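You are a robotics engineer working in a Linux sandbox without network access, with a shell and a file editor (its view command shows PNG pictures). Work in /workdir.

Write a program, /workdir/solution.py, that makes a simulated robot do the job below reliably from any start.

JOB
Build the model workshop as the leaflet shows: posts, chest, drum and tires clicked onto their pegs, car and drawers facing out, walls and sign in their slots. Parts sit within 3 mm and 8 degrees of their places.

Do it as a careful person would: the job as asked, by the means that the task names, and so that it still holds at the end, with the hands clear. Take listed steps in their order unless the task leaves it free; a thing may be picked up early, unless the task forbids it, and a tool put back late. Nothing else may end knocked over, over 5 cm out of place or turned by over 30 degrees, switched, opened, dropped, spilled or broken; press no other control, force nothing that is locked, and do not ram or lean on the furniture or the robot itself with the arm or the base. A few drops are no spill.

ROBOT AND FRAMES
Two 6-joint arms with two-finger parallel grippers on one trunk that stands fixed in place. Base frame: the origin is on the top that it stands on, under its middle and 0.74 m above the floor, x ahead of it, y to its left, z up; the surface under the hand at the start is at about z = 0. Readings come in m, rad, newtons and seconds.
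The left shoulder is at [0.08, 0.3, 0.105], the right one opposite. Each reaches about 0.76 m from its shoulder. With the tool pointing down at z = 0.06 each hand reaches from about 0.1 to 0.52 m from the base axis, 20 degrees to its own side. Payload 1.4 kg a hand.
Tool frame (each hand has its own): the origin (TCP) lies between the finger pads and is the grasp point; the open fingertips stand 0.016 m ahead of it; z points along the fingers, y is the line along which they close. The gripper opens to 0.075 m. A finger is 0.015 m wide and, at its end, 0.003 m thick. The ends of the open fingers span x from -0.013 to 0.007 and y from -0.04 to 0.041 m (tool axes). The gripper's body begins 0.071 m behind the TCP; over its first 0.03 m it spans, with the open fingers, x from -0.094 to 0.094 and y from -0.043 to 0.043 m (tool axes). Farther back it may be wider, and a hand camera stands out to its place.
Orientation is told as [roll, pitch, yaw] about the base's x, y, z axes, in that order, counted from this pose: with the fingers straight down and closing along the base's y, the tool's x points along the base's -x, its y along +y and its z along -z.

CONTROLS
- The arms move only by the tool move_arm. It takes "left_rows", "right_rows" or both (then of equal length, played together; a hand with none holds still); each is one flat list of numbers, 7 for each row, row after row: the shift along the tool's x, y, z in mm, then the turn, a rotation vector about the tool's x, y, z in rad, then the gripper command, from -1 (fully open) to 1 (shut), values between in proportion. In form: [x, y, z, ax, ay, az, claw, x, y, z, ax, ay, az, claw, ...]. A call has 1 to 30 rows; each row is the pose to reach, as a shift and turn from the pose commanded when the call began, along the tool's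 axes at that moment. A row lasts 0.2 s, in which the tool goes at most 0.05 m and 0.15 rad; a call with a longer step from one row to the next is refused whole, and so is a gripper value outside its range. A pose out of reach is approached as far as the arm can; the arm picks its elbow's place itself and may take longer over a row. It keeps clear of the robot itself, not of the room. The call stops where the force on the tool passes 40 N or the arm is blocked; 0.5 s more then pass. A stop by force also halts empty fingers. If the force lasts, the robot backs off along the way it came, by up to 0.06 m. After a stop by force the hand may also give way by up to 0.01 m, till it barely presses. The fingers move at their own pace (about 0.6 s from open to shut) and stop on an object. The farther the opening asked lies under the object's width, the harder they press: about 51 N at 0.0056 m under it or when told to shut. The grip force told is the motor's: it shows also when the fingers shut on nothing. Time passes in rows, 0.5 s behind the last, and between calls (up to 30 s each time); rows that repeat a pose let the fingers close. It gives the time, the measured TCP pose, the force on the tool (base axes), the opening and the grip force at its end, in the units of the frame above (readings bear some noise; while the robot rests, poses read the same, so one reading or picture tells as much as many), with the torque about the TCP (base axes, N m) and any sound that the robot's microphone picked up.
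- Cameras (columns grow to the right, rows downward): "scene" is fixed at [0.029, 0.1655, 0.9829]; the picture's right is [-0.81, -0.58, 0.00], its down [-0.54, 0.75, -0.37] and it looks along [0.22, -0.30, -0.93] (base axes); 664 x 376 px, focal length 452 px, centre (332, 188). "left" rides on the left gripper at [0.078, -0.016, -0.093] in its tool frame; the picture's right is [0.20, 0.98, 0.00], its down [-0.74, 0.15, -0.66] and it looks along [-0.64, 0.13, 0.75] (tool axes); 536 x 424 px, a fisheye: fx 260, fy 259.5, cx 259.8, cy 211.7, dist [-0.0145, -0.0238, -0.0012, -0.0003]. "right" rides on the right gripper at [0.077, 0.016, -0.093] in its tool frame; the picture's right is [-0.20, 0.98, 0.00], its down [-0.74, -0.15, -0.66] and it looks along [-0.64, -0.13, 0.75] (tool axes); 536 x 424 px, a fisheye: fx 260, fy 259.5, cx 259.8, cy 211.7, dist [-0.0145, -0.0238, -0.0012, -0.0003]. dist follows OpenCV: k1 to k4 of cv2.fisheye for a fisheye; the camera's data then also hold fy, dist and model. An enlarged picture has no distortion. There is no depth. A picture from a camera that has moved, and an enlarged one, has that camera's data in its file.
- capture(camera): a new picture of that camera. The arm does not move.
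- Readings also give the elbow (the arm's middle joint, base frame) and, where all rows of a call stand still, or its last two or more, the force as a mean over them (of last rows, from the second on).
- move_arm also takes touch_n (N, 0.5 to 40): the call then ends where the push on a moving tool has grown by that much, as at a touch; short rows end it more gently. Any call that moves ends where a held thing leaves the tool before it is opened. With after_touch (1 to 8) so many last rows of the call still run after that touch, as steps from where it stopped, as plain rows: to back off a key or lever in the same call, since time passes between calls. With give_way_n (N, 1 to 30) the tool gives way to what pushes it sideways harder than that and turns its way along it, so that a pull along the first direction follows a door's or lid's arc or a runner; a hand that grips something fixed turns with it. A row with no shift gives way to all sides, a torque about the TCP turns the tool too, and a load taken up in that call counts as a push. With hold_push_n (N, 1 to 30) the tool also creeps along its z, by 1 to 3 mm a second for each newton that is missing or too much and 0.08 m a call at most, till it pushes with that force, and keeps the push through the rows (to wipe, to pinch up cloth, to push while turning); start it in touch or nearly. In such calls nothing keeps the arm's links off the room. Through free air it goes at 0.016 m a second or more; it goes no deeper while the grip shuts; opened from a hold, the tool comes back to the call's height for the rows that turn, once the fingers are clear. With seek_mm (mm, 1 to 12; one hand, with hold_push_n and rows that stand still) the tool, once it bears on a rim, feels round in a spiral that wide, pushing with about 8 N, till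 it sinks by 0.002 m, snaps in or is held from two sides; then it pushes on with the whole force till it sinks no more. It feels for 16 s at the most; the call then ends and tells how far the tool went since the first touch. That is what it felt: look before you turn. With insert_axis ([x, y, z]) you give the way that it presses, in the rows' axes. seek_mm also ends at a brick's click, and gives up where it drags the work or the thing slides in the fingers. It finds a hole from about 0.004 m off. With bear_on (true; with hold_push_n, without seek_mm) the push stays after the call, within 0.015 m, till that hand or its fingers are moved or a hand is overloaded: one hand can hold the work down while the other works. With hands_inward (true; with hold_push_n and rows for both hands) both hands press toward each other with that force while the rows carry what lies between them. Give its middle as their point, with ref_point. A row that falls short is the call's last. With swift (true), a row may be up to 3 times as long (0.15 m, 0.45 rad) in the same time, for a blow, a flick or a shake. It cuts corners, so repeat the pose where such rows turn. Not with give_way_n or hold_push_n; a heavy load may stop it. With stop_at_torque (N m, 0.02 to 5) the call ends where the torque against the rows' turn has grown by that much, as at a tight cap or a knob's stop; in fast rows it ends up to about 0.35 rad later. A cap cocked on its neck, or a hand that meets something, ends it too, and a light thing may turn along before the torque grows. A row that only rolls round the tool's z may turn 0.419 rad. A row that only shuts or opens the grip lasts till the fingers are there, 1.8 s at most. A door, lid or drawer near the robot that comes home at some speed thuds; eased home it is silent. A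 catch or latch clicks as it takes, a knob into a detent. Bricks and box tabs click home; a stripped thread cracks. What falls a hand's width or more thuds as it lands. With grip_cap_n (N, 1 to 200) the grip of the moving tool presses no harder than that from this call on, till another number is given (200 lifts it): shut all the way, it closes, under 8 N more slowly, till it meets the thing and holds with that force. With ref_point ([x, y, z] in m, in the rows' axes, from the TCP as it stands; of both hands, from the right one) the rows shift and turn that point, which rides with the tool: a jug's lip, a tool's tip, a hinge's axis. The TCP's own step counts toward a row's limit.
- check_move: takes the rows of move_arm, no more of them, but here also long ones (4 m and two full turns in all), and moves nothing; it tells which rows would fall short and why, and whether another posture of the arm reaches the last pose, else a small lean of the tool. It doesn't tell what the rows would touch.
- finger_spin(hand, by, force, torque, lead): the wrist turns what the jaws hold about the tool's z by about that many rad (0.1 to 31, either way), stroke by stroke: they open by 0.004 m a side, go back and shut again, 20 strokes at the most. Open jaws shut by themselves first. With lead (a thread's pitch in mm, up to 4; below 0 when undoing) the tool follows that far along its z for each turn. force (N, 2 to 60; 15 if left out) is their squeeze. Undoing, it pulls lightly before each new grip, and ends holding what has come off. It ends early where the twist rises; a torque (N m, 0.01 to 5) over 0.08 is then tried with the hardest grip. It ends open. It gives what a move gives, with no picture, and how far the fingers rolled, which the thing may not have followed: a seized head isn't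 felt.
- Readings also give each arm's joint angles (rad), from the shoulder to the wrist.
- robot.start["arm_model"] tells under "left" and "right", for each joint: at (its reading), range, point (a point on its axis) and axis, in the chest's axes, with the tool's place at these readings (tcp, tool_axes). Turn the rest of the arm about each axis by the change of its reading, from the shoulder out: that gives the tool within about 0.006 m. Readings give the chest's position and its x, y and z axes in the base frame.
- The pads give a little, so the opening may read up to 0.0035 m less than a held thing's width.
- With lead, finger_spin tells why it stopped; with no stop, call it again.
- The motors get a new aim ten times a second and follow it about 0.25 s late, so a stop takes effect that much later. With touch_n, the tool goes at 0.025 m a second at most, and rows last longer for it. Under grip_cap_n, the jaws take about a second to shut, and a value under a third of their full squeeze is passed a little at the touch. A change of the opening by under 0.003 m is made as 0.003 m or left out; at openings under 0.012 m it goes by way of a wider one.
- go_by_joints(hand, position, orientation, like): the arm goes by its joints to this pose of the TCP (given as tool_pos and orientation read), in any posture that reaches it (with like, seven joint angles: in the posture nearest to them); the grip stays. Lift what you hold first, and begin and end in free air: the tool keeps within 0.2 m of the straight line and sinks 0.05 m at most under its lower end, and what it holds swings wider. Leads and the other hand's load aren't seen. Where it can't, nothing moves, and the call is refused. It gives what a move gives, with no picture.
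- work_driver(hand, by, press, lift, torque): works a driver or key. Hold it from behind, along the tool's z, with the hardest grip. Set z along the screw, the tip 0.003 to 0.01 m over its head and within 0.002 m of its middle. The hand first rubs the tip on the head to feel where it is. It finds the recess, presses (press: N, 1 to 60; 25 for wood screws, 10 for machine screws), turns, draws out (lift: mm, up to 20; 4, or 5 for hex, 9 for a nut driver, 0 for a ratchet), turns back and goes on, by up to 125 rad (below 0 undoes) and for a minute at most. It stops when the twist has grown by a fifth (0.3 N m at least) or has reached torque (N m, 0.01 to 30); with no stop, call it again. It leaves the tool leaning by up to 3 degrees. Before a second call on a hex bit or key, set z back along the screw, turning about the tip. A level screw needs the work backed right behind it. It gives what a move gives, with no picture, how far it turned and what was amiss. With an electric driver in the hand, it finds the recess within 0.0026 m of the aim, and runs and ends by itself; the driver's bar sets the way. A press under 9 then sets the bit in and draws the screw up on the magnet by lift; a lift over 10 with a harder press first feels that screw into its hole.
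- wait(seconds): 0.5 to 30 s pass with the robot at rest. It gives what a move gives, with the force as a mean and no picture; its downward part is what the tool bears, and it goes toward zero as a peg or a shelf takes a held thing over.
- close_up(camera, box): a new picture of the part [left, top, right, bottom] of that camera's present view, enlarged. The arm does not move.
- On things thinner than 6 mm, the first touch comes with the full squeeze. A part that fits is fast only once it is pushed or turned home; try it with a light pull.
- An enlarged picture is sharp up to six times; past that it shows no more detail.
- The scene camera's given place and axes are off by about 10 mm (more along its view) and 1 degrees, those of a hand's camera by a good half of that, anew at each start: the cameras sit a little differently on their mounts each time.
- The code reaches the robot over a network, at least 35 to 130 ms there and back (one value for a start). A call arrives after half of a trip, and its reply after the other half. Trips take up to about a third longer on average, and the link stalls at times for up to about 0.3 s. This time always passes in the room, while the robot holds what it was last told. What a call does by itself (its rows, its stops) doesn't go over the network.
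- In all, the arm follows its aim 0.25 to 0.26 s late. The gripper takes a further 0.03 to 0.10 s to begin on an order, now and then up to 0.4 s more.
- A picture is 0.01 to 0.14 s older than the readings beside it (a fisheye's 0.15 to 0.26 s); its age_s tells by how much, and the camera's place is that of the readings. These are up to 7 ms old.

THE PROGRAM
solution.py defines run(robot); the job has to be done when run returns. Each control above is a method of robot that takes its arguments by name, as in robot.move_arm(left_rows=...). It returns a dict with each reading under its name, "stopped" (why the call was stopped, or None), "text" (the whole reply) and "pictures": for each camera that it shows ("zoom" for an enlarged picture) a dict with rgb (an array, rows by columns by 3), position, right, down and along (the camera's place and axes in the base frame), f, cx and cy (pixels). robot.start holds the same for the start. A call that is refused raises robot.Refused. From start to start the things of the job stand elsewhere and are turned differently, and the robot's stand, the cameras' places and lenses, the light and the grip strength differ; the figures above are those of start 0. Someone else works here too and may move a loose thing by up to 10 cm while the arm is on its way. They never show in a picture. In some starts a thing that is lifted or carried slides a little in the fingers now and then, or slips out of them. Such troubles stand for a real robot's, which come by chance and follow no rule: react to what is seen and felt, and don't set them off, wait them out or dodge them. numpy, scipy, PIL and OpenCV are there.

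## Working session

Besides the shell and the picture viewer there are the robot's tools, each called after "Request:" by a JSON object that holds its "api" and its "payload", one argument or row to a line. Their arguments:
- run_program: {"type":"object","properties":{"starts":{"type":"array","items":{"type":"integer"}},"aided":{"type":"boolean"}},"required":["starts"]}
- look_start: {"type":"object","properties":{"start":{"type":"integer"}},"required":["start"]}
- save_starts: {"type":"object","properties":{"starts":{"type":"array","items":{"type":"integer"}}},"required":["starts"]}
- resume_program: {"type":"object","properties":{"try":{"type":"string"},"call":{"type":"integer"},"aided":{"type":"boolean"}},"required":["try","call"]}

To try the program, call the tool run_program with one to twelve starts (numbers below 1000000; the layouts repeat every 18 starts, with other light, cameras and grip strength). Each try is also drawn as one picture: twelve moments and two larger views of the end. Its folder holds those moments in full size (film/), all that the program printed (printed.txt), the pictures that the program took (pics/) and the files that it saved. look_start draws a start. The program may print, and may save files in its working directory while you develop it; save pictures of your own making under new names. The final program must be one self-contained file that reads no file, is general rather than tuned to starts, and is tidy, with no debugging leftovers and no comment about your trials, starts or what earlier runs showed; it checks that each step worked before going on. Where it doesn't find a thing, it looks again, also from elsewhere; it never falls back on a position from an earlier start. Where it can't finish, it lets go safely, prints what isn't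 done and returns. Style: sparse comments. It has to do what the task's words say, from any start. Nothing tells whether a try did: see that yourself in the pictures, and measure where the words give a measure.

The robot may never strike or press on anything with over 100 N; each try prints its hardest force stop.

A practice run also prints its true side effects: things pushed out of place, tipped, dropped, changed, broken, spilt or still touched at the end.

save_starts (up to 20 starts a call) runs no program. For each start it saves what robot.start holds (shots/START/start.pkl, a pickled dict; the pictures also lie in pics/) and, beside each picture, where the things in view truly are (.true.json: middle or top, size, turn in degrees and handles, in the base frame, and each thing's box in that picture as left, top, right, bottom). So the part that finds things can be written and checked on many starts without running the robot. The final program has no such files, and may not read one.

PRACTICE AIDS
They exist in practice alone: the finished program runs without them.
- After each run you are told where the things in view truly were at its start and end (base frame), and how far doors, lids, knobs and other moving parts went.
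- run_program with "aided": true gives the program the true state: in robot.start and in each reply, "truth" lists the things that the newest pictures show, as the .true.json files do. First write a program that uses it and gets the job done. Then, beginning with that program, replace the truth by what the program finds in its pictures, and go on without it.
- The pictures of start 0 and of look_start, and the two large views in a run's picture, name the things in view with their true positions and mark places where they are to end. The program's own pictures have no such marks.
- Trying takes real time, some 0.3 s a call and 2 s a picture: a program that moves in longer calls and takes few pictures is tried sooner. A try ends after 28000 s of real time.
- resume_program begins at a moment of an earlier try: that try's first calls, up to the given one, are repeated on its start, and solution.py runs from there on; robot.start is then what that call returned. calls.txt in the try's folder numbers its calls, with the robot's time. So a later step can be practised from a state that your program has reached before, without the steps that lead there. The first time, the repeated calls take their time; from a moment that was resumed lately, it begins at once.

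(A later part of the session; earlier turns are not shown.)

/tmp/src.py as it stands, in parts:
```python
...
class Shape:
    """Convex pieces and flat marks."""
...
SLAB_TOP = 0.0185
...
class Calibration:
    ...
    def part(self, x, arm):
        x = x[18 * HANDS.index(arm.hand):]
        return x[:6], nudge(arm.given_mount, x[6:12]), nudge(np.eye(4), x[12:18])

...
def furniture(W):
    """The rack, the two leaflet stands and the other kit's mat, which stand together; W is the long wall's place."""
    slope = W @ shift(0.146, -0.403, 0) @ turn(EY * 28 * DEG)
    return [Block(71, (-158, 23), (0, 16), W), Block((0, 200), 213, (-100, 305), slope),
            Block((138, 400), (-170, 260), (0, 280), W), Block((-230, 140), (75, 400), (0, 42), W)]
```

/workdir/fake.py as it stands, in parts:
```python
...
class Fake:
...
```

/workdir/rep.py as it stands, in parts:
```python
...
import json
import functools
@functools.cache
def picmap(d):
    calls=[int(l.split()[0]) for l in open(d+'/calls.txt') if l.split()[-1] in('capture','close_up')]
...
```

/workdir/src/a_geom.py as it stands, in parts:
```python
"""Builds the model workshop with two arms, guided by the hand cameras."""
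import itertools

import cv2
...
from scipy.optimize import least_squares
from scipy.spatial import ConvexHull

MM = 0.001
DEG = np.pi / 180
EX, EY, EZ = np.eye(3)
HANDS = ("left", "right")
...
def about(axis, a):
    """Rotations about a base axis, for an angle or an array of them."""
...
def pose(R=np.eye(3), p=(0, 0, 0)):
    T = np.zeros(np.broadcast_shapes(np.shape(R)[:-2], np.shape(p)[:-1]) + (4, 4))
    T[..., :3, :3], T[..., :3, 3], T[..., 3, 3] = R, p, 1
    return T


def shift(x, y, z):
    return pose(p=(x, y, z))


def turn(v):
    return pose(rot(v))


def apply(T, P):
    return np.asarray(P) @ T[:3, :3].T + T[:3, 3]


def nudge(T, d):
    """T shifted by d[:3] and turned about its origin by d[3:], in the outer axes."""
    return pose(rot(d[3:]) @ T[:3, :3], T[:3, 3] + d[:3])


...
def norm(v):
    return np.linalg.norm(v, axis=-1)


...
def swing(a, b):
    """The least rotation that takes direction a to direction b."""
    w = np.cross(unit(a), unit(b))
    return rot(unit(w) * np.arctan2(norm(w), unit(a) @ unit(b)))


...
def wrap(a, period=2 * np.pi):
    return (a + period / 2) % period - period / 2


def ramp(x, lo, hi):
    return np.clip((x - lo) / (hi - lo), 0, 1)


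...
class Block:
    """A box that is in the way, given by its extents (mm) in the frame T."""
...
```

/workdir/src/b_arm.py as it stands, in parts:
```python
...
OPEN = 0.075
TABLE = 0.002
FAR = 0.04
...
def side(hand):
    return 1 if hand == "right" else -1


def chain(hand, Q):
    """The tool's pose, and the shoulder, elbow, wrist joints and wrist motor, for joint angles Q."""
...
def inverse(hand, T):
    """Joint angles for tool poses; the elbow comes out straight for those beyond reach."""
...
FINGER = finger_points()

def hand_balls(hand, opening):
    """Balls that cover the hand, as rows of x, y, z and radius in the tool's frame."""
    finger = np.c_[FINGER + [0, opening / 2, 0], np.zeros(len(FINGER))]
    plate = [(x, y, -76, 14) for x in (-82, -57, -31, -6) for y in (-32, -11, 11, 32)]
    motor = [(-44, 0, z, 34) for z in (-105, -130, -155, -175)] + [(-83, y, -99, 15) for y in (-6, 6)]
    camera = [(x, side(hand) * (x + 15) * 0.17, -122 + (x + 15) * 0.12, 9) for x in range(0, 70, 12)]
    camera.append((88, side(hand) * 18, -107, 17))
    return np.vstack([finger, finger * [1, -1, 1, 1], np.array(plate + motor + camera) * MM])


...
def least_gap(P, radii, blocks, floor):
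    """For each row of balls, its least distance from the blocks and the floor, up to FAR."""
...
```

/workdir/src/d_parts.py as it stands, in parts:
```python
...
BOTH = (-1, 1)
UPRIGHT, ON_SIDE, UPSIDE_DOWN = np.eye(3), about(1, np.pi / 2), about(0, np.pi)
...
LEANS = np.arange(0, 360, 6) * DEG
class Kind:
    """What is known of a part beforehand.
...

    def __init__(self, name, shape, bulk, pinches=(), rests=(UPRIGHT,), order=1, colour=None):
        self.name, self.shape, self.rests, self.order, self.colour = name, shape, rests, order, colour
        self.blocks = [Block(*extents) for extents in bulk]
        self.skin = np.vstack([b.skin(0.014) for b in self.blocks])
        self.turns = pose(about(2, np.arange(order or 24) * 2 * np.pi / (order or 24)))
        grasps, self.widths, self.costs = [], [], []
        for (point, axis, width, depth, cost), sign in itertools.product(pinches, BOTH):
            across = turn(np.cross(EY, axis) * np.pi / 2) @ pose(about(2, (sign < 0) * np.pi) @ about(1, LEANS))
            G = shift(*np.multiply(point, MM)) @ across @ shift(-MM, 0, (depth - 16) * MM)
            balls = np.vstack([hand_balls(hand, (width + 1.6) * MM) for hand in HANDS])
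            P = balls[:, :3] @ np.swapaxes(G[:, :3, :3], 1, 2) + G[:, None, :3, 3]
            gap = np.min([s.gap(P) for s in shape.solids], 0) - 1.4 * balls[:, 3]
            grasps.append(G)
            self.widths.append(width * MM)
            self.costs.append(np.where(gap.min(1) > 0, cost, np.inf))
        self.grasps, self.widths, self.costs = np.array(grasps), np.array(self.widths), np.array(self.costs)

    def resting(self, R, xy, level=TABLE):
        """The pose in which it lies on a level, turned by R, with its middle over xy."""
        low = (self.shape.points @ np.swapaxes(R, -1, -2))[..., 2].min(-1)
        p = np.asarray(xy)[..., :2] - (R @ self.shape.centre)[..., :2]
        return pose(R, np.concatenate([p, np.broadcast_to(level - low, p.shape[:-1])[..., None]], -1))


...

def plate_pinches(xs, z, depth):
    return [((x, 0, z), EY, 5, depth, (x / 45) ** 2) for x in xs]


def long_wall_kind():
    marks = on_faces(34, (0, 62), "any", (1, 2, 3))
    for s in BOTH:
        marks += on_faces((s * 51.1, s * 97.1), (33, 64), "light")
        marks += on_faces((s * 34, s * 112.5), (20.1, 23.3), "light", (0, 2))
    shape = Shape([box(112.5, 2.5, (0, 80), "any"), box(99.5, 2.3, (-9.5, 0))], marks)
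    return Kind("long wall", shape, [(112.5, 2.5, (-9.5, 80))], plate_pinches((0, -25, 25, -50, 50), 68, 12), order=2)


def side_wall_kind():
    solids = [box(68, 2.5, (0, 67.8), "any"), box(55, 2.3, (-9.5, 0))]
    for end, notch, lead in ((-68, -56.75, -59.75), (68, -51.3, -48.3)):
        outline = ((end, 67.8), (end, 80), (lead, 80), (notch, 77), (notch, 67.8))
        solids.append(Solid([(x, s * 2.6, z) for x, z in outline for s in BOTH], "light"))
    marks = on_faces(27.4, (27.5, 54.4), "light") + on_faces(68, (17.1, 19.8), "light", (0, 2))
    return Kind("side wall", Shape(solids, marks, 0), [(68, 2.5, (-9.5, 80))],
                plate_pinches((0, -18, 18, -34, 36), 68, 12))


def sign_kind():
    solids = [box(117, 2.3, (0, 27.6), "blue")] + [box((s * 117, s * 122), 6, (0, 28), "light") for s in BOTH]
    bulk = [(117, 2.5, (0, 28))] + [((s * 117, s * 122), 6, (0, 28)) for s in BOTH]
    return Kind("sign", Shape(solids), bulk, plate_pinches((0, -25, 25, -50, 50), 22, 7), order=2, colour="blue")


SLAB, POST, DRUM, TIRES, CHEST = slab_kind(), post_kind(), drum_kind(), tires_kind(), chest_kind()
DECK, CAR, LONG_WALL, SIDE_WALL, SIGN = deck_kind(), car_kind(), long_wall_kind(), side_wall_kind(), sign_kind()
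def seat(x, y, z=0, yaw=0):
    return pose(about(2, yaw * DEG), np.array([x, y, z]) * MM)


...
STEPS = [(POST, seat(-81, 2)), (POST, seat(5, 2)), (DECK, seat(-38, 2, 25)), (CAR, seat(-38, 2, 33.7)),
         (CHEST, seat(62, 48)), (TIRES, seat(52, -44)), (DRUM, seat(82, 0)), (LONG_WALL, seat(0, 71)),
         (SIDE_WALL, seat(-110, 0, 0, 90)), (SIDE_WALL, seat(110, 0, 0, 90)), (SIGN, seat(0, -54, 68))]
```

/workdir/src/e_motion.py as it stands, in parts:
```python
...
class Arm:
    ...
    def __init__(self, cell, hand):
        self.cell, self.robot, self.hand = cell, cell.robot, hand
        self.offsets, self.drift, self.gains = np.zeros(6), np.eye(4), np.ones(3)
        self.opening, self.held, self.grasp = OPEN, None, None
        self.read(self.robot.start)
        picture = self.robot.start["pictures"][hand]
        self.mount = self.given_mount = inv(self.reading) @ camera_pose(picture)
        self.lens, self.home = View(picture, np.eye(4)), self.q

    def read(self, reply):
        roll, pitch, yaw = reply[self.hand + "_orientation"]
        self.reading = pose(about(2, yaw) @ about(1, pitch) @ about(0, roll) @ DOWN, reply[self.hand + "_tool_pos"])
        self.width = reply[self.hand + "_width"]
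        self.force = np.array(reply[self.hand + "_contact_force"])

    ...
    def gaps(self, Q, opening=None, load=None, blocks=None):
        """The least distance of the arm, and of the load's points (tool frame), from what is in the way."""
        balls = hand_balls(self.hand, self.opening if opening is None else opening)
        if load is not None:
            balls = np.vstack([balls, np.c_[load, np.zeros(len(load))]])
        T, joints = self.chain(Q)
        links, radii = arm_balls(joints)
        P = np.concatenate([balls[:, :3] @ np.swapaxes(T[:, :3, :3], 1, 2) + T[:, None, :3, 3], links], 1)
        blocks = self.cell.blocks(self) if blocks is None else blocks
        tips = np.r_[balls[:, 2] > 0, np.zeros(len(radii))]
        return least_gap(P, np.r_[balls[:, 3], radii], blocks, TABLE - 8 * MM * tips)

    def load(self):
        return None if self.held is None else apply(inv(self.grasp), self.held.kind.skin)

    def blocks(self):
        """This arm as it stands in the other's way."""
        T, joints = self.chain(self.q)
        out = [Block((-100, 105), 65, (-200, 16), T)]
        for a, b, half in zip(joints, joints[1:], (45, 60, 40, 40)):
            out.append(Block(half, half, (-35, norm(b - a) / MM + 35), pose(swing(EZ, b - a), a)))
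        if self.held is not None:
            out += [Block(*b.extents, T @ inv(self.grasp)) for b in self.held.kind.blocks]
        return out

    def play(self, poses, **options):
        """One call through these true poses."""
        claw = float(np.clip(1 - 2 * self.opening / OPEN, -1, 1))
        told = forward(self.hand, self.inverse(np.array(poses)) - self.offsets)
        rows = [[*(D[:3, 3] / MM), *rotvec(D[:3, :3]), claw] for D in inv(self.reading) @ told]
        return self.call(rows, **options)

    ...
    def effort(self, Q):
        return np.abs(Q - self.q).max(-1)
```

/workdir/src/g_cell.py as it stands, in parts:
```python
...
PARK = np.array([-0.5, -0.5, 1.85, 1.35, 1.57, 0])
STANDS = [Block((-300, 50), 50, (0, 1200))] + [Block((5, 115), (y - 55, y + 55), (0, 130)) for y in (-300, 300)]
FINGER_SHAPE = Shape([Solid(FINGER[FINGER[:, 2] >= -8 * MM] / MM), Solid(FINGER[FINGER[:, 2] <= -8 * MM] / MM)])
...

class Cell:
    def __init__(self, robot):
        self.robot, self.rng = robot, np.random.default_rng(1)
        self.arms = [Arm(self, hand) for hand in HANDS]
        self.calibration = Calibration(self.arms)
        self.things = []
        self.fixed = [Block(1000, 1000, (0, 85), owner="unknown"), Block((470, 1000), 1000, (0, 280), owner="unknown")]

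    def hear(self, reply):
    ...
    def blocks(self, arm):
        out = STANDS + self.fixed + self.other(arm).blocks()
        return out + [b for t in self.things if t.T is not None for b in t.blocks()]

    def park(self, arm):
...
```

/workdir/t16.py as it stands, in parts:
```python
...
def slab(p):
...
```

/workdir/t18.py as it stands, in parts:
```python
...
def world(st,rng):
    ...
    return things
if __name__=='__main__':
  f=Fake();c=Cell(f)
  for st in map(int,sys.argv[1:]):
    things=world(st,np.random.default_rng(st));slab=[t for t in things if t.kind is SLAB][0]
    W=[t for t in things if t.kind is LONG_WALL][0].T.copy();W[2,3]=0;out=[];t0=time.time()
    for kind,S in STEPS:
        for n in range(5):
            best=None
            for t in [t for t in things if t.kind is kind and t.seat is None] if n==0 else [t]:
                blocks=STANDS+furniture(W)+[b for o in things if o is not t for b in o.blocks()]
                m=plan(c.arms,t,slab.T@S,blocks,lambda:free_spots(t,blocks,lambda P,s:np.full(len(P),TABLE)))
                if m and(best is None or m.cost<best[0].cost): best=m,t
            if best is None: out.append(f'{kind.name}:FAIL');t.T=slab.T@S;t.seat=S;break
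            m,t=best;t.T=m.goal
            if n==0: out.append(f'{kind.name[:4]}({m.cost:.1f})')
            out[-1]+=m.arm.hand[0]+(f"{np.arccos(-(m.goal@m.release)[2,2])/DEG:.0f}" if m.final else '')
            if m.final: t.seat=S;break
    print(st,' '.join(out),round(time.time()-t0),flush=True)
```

View /workdir/v/a.png

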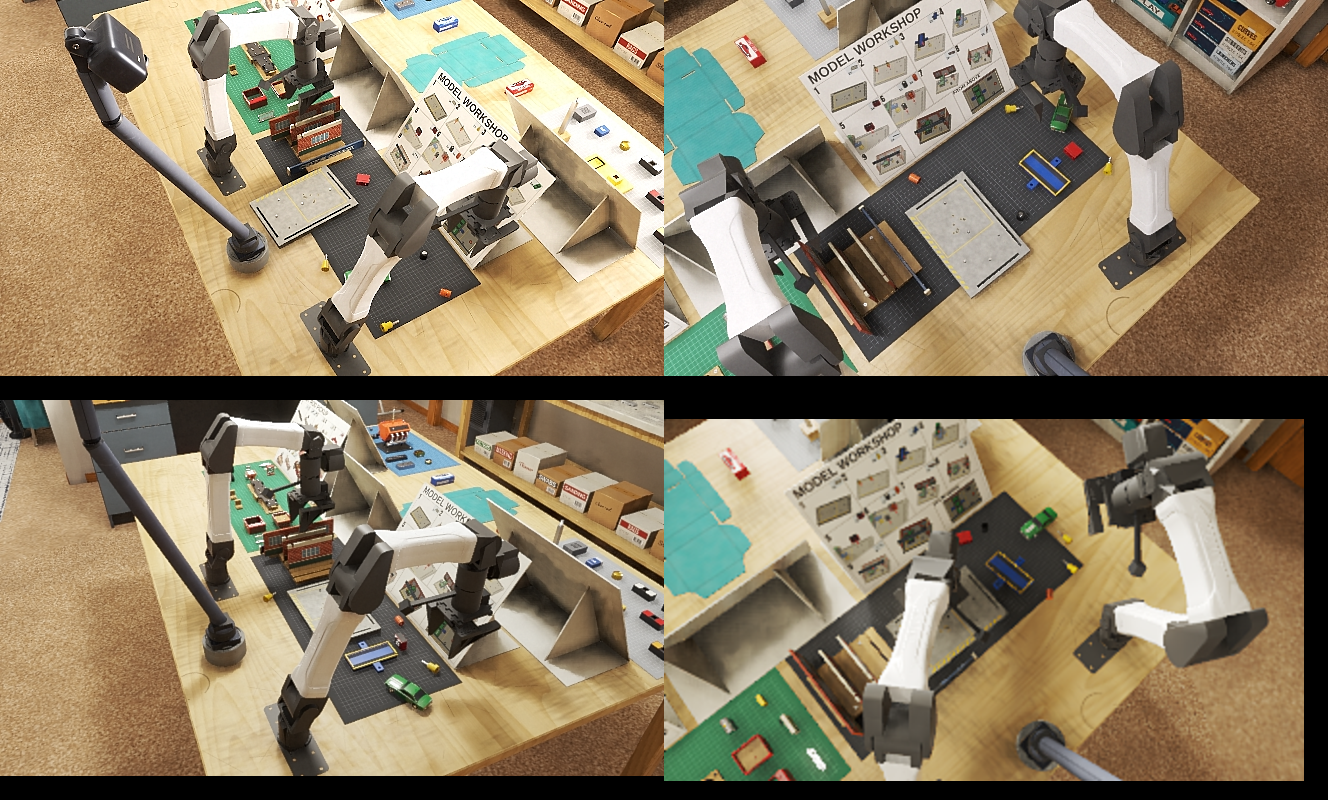

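```bash
cd /workdir && cat > src/h_plan.py <<'E'


# ---------------------------------------------------------------- planning grasps

CLEAR = 4.5 * MM
BACK_OFF = shift(0, 0, -0.05)
CARRY_COST = 2.0


class Move:
    """One carry: the part's pose and the grasp at both ends. It ends in the seat, at a free spot or in the other hand."""

    def __init__(self, arm, start, index, goal, end, cost, release=None):
        self.arm, self.start, self.index, self.goal, self.end, self.cost = arm, start, index, goal, end, cost
        self.release = index if release is None else release


def rise_of(kind, T):
    """How far a part is lifted straight up from these poses."""
    return np.maximum(0.045 - T[..., 2, 3] - (T[..., 2, :3] @ kind.shape.points.T).min(-1), kind.rise)


def grasp_costs(arm, kind, poses, blocks, steep=0.5):
    """For each pose of a part and each of its grasps, how awkward it is to come down on it."""
    tools = poses[:, None, None] @ kind.grasps
    tilt = np.arccos(np.clip(-tools[..., 2, 2], -1, 1))
    roll = np.abs(np.arcsin(np.clip(tools[..., 2, 1], -1, 1)))
    cost = kind.costs + steep * (tilt / 0.8) ** 2 + (roll / 0.2) ** 2
    cost[(tilt > 1.1) | (roll > 0.3)] = np.inf
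    rises = rise_of(kind, poses)
    for width in set(kind.widths):
        at = np.argwhere(np.isfinite(cost) & (kind.widths == width)[:, None])
        T = np.repeat(tools[tuple(at.T)][None], 3, 0)
        T[..., 2, 3] += np.outer([0, 0.4, 1], rises[at[:, 0]])
        Q = arm.inverse(T)
        room, gap = arm.room(Q).min(0), np.full(len(at), FAR)
        for level in Q:
            ok = np.flatnonzero((room > 0.03) & (gap > 2 * MM))
            for i in np.split(ok, range(500, len(ok), 500)) if len(ok) else ():
                gap[i] = np.minimum(gap[i], arm.gaps(level[i], width + 2 * CLEAR, blocks=blocks))
        extra = 2 * ramp(room, 0.16, 0.03) ** 2 + 3 * ramp(gap, 9 * MM, 2 * MM) ** 2
        cost[tuple(at.T)] += np.where((room > 0.03) & (gap > 2 * MM), extra, np.inf)
    return cost


@functools.cache
def hands_apart(kind):
    """The gap between the hands, for each grasp of the left and each of the right."""
    G = kind.grasps[np.isfinite(kind.costs)]
    left, right = (hand_balls(hand, 0.025, 4) for hand in HANDS)
    P = (right[:, :3] @ np.swapaxes(G[:, :3, :3], 1, 2) + G[:, None, :3, 3]).reshape(-1, 3)
    return np.array([((cdist(apply(g, left[:, :3]), P) - left[:, 3:]).min(0).reshape(len(G), -1) - right[:, 3]).min(1)
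                     for g in G])


class Planner:
    """Finds the cheapest way to bring a part to its seat."""

    def __init__(self, cell, thing, seat, blocks):
        self.cell, self.arms, self.thing, self.kind, self.blocks = cell, cell.arms, thing, thing.kind, blocks
        self.seats = seat @ self.kind.turns
        self.puts = [grasp_costs(arm, self.kind, self.seats, blocks, 2.0) for arm in self.arms]

    def next_move(self, blocks_now=None):
        """With blocks_now, the part is only to be put where it can be reached later."""
        thing, kind = self.thing, self.kind
        if thing.parent in self.arms:
            self.starts, self.takes = thing.T[None], np.full((2, 1) + kind.costs.shape, np.inf)
            self.takes[self.arms.index(thing.parent), 0][thing.parent.index] = 0
        else:
            self.starts = thing.T @ kind.turns
            self.takes = [grasp_costs(arm, kind, self.starts, blocks_now or self.blocks) for arm in self.arms]
        if np.min(self.takes) == np.inf:
            return None
        moves = [] if blocks_now else [self.cheapest(self.seats, self.puts, "seat")]
        for way in (self.by_spot, self.by_hand)[:1 if blocks_now else 2]:
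            if all(m is None or m.cost > CARRY_COST + 0.5 for m in moves):
                moves.append(way())
        return min(filter(None, moves), key=lambda m: m.cost, default=None)

    def cheapest(self, goals, puts, end, leans=None):
        totals = np.array([t.min(0) + p.min(0) for t, p in zip(self.takes, puts)])
        a, i, j = np.unravel_index(totals.argmin(), totals.shape)
        if totals[a, i, j] == np.inf:
            return None
        arm, grasp = self.arms[a], self.kind.grasps[i, j]
        Q = arm.inverse(self.starts @ grasp)
        s = (self.takes[a][:, i, j] + 0.05 * arm.effort(Q)).argmin()
        g = (puts[a][:, i, j] + 0.05 * np.abs(arm.inverse(goals @ grasp) - Q[s]).max(1)).argmin()
        lean = 0 if leans is None else leans[a][g, i, j]
        return Move(arm, self.starts[s], (i, j), goals[g], end, totals[a, i, j], (i, (j + lean) % len(LEANS)))

    def by_spot(self):
        """By way of free spots, where the part may be let go a little aslant, to drop onto its base."""
        spots = self.cell.free_spots(self.thing, self.blocks)
        if not len(spots):
            return None
        holds = [grasp_costs(arm, self.kind, spots, self.blocks) for arm in self.arms]
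        slants = np.array([0, -1, 1, -2, 2, -3, 3] if self.kind.shape.radius < 0.03 else [0])
        eased = [np.array([np.roll(h, -k, 2) + 0.25 * k * k for k in slants]) for h in holds]
        leans, eased = [slants[e.argmin(0)] for e in eased], [e.min(0) for e in eased]
        to_go = np.full((len(spots), 1, 1), np.inf)
        for _ in range(3):
            onward = [h + np.minimum(p.min(0), (e + to_go).min(0)) for h, p, e in zip(holds, self.puts, eased)]
            to_go = CARRY_COST + np.min(onward, (0, 2, 3))[:, None, None]
        return self.cheapest(spots, [e + to_go for e in eased], "spot", leans)

    def by_hand(self):
        """From hand to hand, once or twice."""
        kind, rng, n = self.kind, self.cell.rng, 1500
        if kind not in (LONG_WALL, SIDE_WALL, SIGN):
            return None
        usable = np.isfinite(kind.costs)
        index, G = np.argwhere(usable), kind.grasps[usable]
        R = about(1, rng.uniform(-0.9, 0.1, n)) @ about(0, rng.uniform(-0.6, 0.6, n)) @ about(2, rng.uniform(0, 6.3, n))
        air = pose(R, rng.uniform([0.25, -0.2, 0.08], [0.46, 0.15, 0.26], (n, 3)))
        air = air[least_gap(apply_all(air, kind.skin), np.zeros(len(kind.skin)), self.blocks, TABLE) > 0.02]
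        rooms = [arm.room(arm.inverse(air[:, None] @ G)) for arm in self.arms]
        meets = np.float32(rooms[0].T > 0.12) @ np.float32(rooms[1] > 0.12)
        apart, hold = hands_apart(kind), 0.3 * kind.costs[usable]
        step = 1.5 * CARRY_COST + 4 * ramp(apart, 0.06, 0.025) ** 2 + 3 / (meets + 1) + hold + hold[:, None]
        step[(apart < 0.025) | (meets < 1)] = np.inf
        for _ in range(40):
            steps, puts = (step, step.T), [p.min(0)[usable] for p in self.puts]
            onward = [np.minimum(puts[a], (steps[a] + puts[1 - a]).min(1)) for a in (0, 1)]
            totals = np.array([self.takes[a].min(0)[usable][:, None] + steps[a] + onward[1 - a] for a in (0, 1)])
            a, g, h = np.unravel_index(totals.argmin(), totals.shape)
            if totals[a, g, h] == np.inf:
                return None
            pair = (h, g) if a else (g, h)
            room = np.minimum(rooms[0][:, pair[0]], rooms[1][:, pair[1]])
            for k in np.argsort(-room)[:min(25, (room > 0.12).sum())]:
                if self.can_meet(air[k] @ G[list(pair)]):
                    start = self.starts[self.takes[a][(slice(None), *index[g])].argmin()]
                    return Move(self.arms[a], start, tuple(index[g]), air[k], "hand", totals[a, g, h], tuple(index[h]))
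            step[pair] = np.inf
        return None

    def can_meet(self, tools):
        Q = [arm.inverse(np.array([T, T @ BACK_OFF])) for arm, T in zip(self.arms, tools)]
        return all(arm.room(q).min() > 0.05 and arm.gaps(q, 0.025, blocks=self.blocks + other.blocks(p[0], 0.025)).min() > 0.012
                   for arm, other, q, p in zip(self.arms, self.arms[::-1], Q, Q[::-1]))
E
python3 - <<'E'
import re
def sub(p,a,b,n=1):
    s=open(p).read();assert a in s,(p,a);open(p,'w').write(s.replace(a,b))
A='/workdir/src/a_geom.py'
sub(A,"import itertools\n","import functools\nimport itertools\n")
sub(A,"from scipy.spatial import ConvexHull\n","from scipy.spatial import ConvexHull\nfrom scipy.spatial.distance import cdist\n")
sub(A,"def nudge(T, d):","def apply_all(T, P):\n    return P @ np.swapaxes(T[..., :3, :3], -1, -2) + T[..., None, :3, 3]\n\n\ndef nudge(T, d):")
B='/workdir/src/b_arm.py'
sub(B,'''def hand_balls(hand, opening):''','''def hand_balls(hand, opening, stride=1):''')
sub(B,"finger = np.c_[FINGER + [0, opening / 2, 0], np.zeros(len(FINGER))]","finger = np.c_[FINGER + [0, opening / 2, 0], np.full(len(FINGER), (stride - 1) * MM)][::stride]")
D='/workdir/src/d_parts.py'
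sub(D,"P = balls[:, :3] @ np.swapaxes(G[:, :3, :3], 1, 2) + G[:, None, :3, 3]\n            gap = np.min([s.gap(P) for","gap = np.min([s.gap(apply_all(G, balls[:, :3])) for")
sub(D,"order=1, colour=None):","order=1, colour=None, rise=0.026):")
sub(D,"        self.blocks = [Block(*extents) for extents in bulk]","        self.rise, self.blocks = rise, [Block(*extents) for extents in bulk]")
sub(D,'''def plate_pinches(xs, z, depth):
    return [((x, 0, z), EY, 5, depth, (x / 45) ** 2) for x in xs]''','''def plate_pinches(points, depth, lever):
    return [((s * x, 0, z), EY, 5, depth, (x / lever) ** 2) for x, z in points for s in BOTH if x or s > 0]''')
sub(D,'''    return Kind("long wall", shape, [(112.5, 2.5, (-9.5, 80))], plate_pinches((0, -25, 25, -50, 50), 68, 12), order=2)''','''    pinches = plate_pinches(((0, 68), (25, 68), (50, 68), (75, 68), (98, 66)), 12, 55)
    return Kind("long wall", shape, [(112.5, 2.5, (-9.5, 80))], pinches, order=2, rise=0.02)''')
sub(D,'''    return Kind("side wall", Shape(solids, marks, 0), [(68, 2.5, (-9.5, 80))],
                plate_pinches((0, -18, 18, -34, 36), 68, 12))''','''    pinches = plate_pinches(((0, 68), (18, 68), (36, 68), (55, 58), (55, 20)), 12, 45)
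    return Kind("side wall", Shape(solids, marks, 0), [(68, 2.5, (-9.5, 80))], pinches, rise=0.02)''')
sub(D,'''    return Kind("sign", Shape(solids), bulk, plate_pinches((0, -25, 25, -50, 50), 22, 7), order=2, colour="blue")''','''    pinches = plate_pinches(((0, 22), (25, 22), (50, 22), (80, 22)), 7, 50)
    return Kind("sign", Shape(solids), bulk, pinches, order=2, colour="blue", rise=0.02)''')
E_='/workdir/src/e_motion.py'
s=open(E_).read()
a=s.index("    def load(self):");b=s.index("    def play(self")
s=s[:a]+'''    def load(self):
        return None if self.held is None else apply(self.held.local, self.held.kind.skin)

    def blocks(self, q=None, opening=None):
        """This arm as it stands in the other's way."""
        T, joints = self.chain(self.q if q is None else q)
        half, s = (opening or self.opening) / 2 / MM, side(self.hand)
        out = [Block(*extents, T) for extents in (
            ((-28, 7), half + 9, (-13, 16)), ((-60, 7), half + 20, (-42, -13)), ((-94, 7), half + 23, (-66, -42)),
            ((-96, 8), 46, (-200, -62)), ((8, 105), (-2 * s, 35 * s), (-131, -90)))]
        for a, b, half in zip(joints, joints[1:], (45, 60, 40, 40)):
            out.append(Block(half, half, (-35, norm(b - a) / MM + 35), pose(swing(EZ, b - a), a)))
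        return out

'''+s[b:]
s=s.replace("self.opening, self.held, self.grasp = OPEN, None, None","self.opening, self.held, self.index = OPEN, None, None")
s=s.replace("balls[:, :3] @ np.swapaxes(T[:, :3, :3], 1, 2) + T[:, None, :3, 3]","apply_all(T, balls[:, :3])")
open(E_,'w').write(s)
H='/workdir/src/h_plan.py'
sub(H,"(right[:, :3] @ np.swapaxes(G[:, :3, :3], 1, 2) + G[:, None, :3, 3]).reshape(-1, 3)","apply_all(G, right[:, :3]).reshape(-1, 3)")
G='/workdir/src/g_cell.py'
sub(G,"STANDS = [Block((-300, 50), 50, (0, 1200))] + [Block((5, 115), (y - 55, y + 55), (0, 130)) for y in (-300, 300)]",
"""STANDS = [Block(46, 46, (0, 55)), Block((-300, 32), 32, (0, 1200))]
STANDS += [Block((10, 110), (y - 48, y + 48), (0, 130)) for y in (-300, 300)]
PEGS = np.array([(-81, 2), (5, 2), (82, 0), (52, -44), (52, 48), (72, 48)]) * MM""")
sub(G,"class Cell:",'''def furniture(W):
    """The rack, the leaflet stands and the other kit's mat, which stand together; W is the long wall's place."""
    leaflet, backs = W @ shift(0.146, 0, 0) @ turn(EY * 29 * DEG), W @ shift(0.152, 0, 0) @ turn(EY * 8 * DEG)
    return [Block(71, (-158, 23), (0, 16), W), Block((0, 200), (-620, -188), (0, 310), leaflet),
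            Block((0, 200), (-172, 700), (0, 275), backs), Block((0, 200), (-1100, -630), (0, 275), backs),
            Block((-170, 150), (72, 700), (0, 42), W)]


class Thing:
    """A part. It lies on the table, or rides on its parent: the slab or an arm."""

    def __init__(self, kind, T):
        self.kind, self.local, self.parent, self.seat = kind, T, None, None

    @property
    def T(self):
        return self.local if self.parent is None else self.parent.T @ self.local

    def put(self, T, parent=None):
        self.parent, self.local = parent, T if parent is None else inv(parent.T) @ T

    @property
    def middle(self):
        return apply(self.T, self.kind.shape.centre)

    def blocks(self, T=None):
        T = self.T if T is None else T
        return [Block(*b.extents, T, self) for b in self.kind.blocks]


class Cell:''')
sub(G,"""        return out + [b for t in self.things if t.T is not None for b in t.blocks()]
""","""        return out + [b for t in self.things if t is not arm.held for b in t.blocks()]

    def free_spots(self, thing, blocks, count=12):
        \"\"\"Resting poses at well-spread free places on the table and the slab.\"\"\"
        kind, size = thing.kind, min(thing.kind.shape.radius, 0.05)
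        if kind in (LONG_WALL, SIDE_WALL):
            return []
        P = np.array(list(itertools.product(np.arange(0.16, 0.48, 0.01), np.arange(-0.42, 0.25, 0.01), [0])))
        P[:, 2] = self.level(P, size)
        on_slab = apply(inv(self.slab.T), P)[:, :2]
        P[(np.abs(on_slab) < np.array([0.104, 0.066]) - size).all(1) & (size < 0.03)
          & (cdist(on_slab, PEGS).min(1) > size + 4 * MM), 2] = SLAB_TOP
        P = P[np.isfinite(P[:, 2])]
        room = np.min([np.where(b.hi[2] > P[:, 2] + 3 * MM, b.gap(P + 0.01 * EZ), 1) for b in blocks], 0) - size
        P, merit = P[room > 0.012], np.minimum(room[room > 0.012], 0.07)
        rests = [R for R in kind.rests if R is UPRIGHT or R[2] @ thing.T[2, :3] > 0.9 or thing.T[2, 2] < -0.5]
        poses = [np.zeros((0, 4, 4))]
        for _ in range(min(count, len(P))):
            p = P[merit.argmax()]
            merit = np.minimum(merit, 0.5 * norm(P - p))
            for R in rests if p[2] < SLAB_TOP else [UPRIGHT]:
                T = kind.resting(about(2, np.arange(0, 360, 15) * DEG) @ R, p, p[2])
                higher = [b for b in blocks if b.hi[2] > p[2] + 3 * MM]
                poses.append(T[least_gap(apply_all(T, kind.skin), np.zeros(len(kind.skin)), higher, -1) > 0.012])
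        return np.concatenate(poses)
""")
s=open('/workdir/t18.py').read()
a=s.index("if __name__")
s=s[:a]+'''if __name__=='__main__':
  f=Fake();c=Cell(f);c.level=lambda P,s:np.full(len(P),TABLE)
  for st in map(int,sys.argv[1:]):
    things=world(st%18,np.random.default_rng(st));c.slab=slab=[t for t in things if t.kind is SLAB][0]
    W=[t for t in things if t.kind is LONG_WALL][0].T.copy();W[2,3]=0;out=[];t0=time.time()
    for kind,S in STEPS:
        for n in range(5):
            best=None
            for t in [t for t in things if t.kind is kind and t.seat is None] if n==0 else [t]:
                blocks=STANDS+furniture(W)+[b for o in things if o is not t for b in o.blocks()]
                m=Planner(c,t,slab.T@S,blocks).next_move()
                if m and(best is None or m.cost<best[0].cost): best=m,t
            if best is None:
                out.append(f'{kind.name}:FAIL')
                if t.kind is kind: t.put(slab.T@S);t.seat=S
                break
            m,t=best;t.put(m.goal)
            if n==0: out.append(f'{kind.name[:4]}({m.cost:.1f})')
            out[-1]+=m.arm.hand[0]+(f"{np.arccos(-(m.goal@kind.grasps[m.release])[2,2])/DEG:.0f}" if m.end=='seat' else '>' if m.end=='hand' else "'"*int(abs(wrap(m.release[1]-m.index[1],60)))+'^'*int(m.goal[2,3]>0.018))
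            if m.end=='hand': o=c.other(m.arm);t.put(m.goal,o);o.index=m.release
            if m.end=='seat': t.seat=S;break
    print(st,' '.join(out),round(time.time()-t0),flush=True)
'''
open('/workdir/t18.py','w').write(s)
E
export OMP_NUM_THREADS=1 OPENBLAS_NUM_THREADS=1; (python3 t18.py 0 1 2 3 4 5 6 7 8 > /tmp/o1 & python3 t18.py 9 10 11 12 13 14 15 16 17 >/tmp/o2; wait); cat /tmp/o1 /tmp/o2
```

```text
0 post(3.8)r'^l0 post(5.4)r'''^r0 deck(0.3)r12 car(1.1)r12 ches(4.0)r'^r0 tire(0.1)r0 drum(6.0)rr42 long(1.1)l30 side(0.1)l6 side(1.9)l36 sign(1.2)l12 24
1 post(4.0)r''^l0 post(4.2)r''^l0 deck(0.2)r6 car(0.7)r6 ches(6.6)lr''r6 tire(0.1)r0 drum(5.8)rl''r0 long(0.0)l0 side(0.0)l6 side(1.9)l36 sign(0.6)l0 27
2 post(3.7)l'^l0 post(4.3)l''^l0 deck(0.2)r6 car(2.7)rr6 ches(3.6)l'^r0 tire(0.2)r6 drum(4.6)l''r0 long(0.0)l6 side(0.3)l12 side(0.0)l0 sign(0.7)l0 21
3 post(5.2)r'''^l0 post(5.2)r'''^l0 deck(0.6)r18 car(1.5)r18 ches(4.2)r''r6 tire(0.1)r0 drum(3.7)r42 long(1.5)l30 side(0.2)l12 side(1.5)l36 sign(1.3)l12 17
4 post(3.7)r'^l0 post(5.7)lr'^r0 deck(0.8)r18 car(2.0)r24 ches(4.2)r''r6 tire(0.1)r0 drum(6.0)rl42 long(1.2)l30 side(0.1)l6 side(1.1)l30 sign(1.1)l12 22
5 post(4.2)r''^l0 post(5.8)rr'^l0 deck(0.2)r6 car(0.7)r6 ches(4.2)r''r0 tire(0.1)r0 drum(5.9)ll''l0 long(0.7)l24 side(0.7)l24 side(0.0)l6 sign(0.9)l6 19
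6 post(5.0)l''^l0 post(4.4)l''^l0 deck(0.6)r18 car(2.5)rl0 chest:FAIL tire(0.1)r0 drum(3.5)r'^l0 long(0.2)l12 side(0.2)l12 side(0.0)l0 sign(0.6)l0 13
7 post(4.3)l''^l0 post(6.0)rl''^l0 deck(0.3)r12 car(2.9)rr6 ches(4.4)r''l0 tire(0.1)r0 drum(3.8)l''l0 long(0.0)l6 side(7.7)l>r>l0 side(8.0)l>r>l18 sign(1.3)l12 45
8 post(3.8)l'^l0 post(5.7)r'''^l0 deck(0.2)r6 car(0.5)r0 ches(5.0)r''^l0 tire(0.1)r0 drum(4.3)r''r0 long(0.0)l6 side(3.1)r48 side(7.1)r54 sign(1.7)l18 18
9 post(3.7)r'^l0 post(4.3)r''^l0 deck(0.3)r12 car(1.1)r12 ches(0.0)r0 tires:FAIL drum(3.5)r'^l0 long(0.2)l12 side(0.0)l0 side(0.7)l24 sign(2.6)l6 35
10 post(3.7)l'^l0 post(5.7)lr'^r0 deck(0.3)r12 car(1.1)r12 ches(4.2)r''r0 tire(0.1)r0 drum(8.1)ll42 long(1.5)l36 side(0.2)l12 side(3.1)l48 sign(1.5)l18 51
11 post(5.7)rr'^l0 post:FAIL deck(0.2)r6 car(1.0)r6 ches(5.4)l'''l6 tire(0.1)r0 drum(5.4)r'''r0 long(7.6)l>r42 side(0.4)l18 side(0.2)l12 sign(0.9)l6 28
12 post(3.7)l'^l0 post(5.3)r'''^l0 deck(0.8)r18 car(2.0)r24 ches(5.7)r'''r12 tire(0.1)l0 drum(5.7)rr42 long(0.6)l18 side(0.0)l6 side(0.9)l24 sign:FAIL 17
13 post(5.7)rl'^r0 post(4.6)r''^r0 deck(0.3)r6 car(0.9)r6 ches(3.6)r'^r0 tire(0.1)r0 drum(4.1)l''r12 long(0.9)l24 side(0.0)l6 side(1.9)l36 sign(0.1)r6 16
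14 post(4.1)r''^r0 post(4.9)r''^l0 deck(0.2)r6 car(0.5)r0 ches(4.2)l''l0 tire(0.1)r0 drum(6.3)rr''r0 long(0.8)l24 side(0.9)l24 side(0.0)l6 sign(1.1)l12 18
15 post(5.7)rr'^l0 post(5.9)lr'^l0 deck(1.3)r30 car(0.5)l0 ches(6.7)rl''l6 tire(0.2)r6 drum(5.7)ll42 long(0.3)l12 side(0.0)l0 side(0.4)l12 sign(8.3)l30 26
16 post(3.7)l'^l0 post(4.3)r''^l0 deck(0.2)r6 car(3.0)rr0 ches(4.2)r''l0 tire(0.2)r6 drum(5.7)lr42 long(0.0)l6 side(7.6)l>r>l0 side(7.9)l>r>l12 sign(1.0)l6 22
17 post(4.3)r''^l0 post(4.3)l''^l0 deck(0.6)r18 car(1.4)r12 ches(5.5)l'''r0 tire(0.1)r0 drum(3.8)r''r0 long(0.2)l12 side(0.3)l12 side(0.0)l0 sign(0.8)l0 14
```

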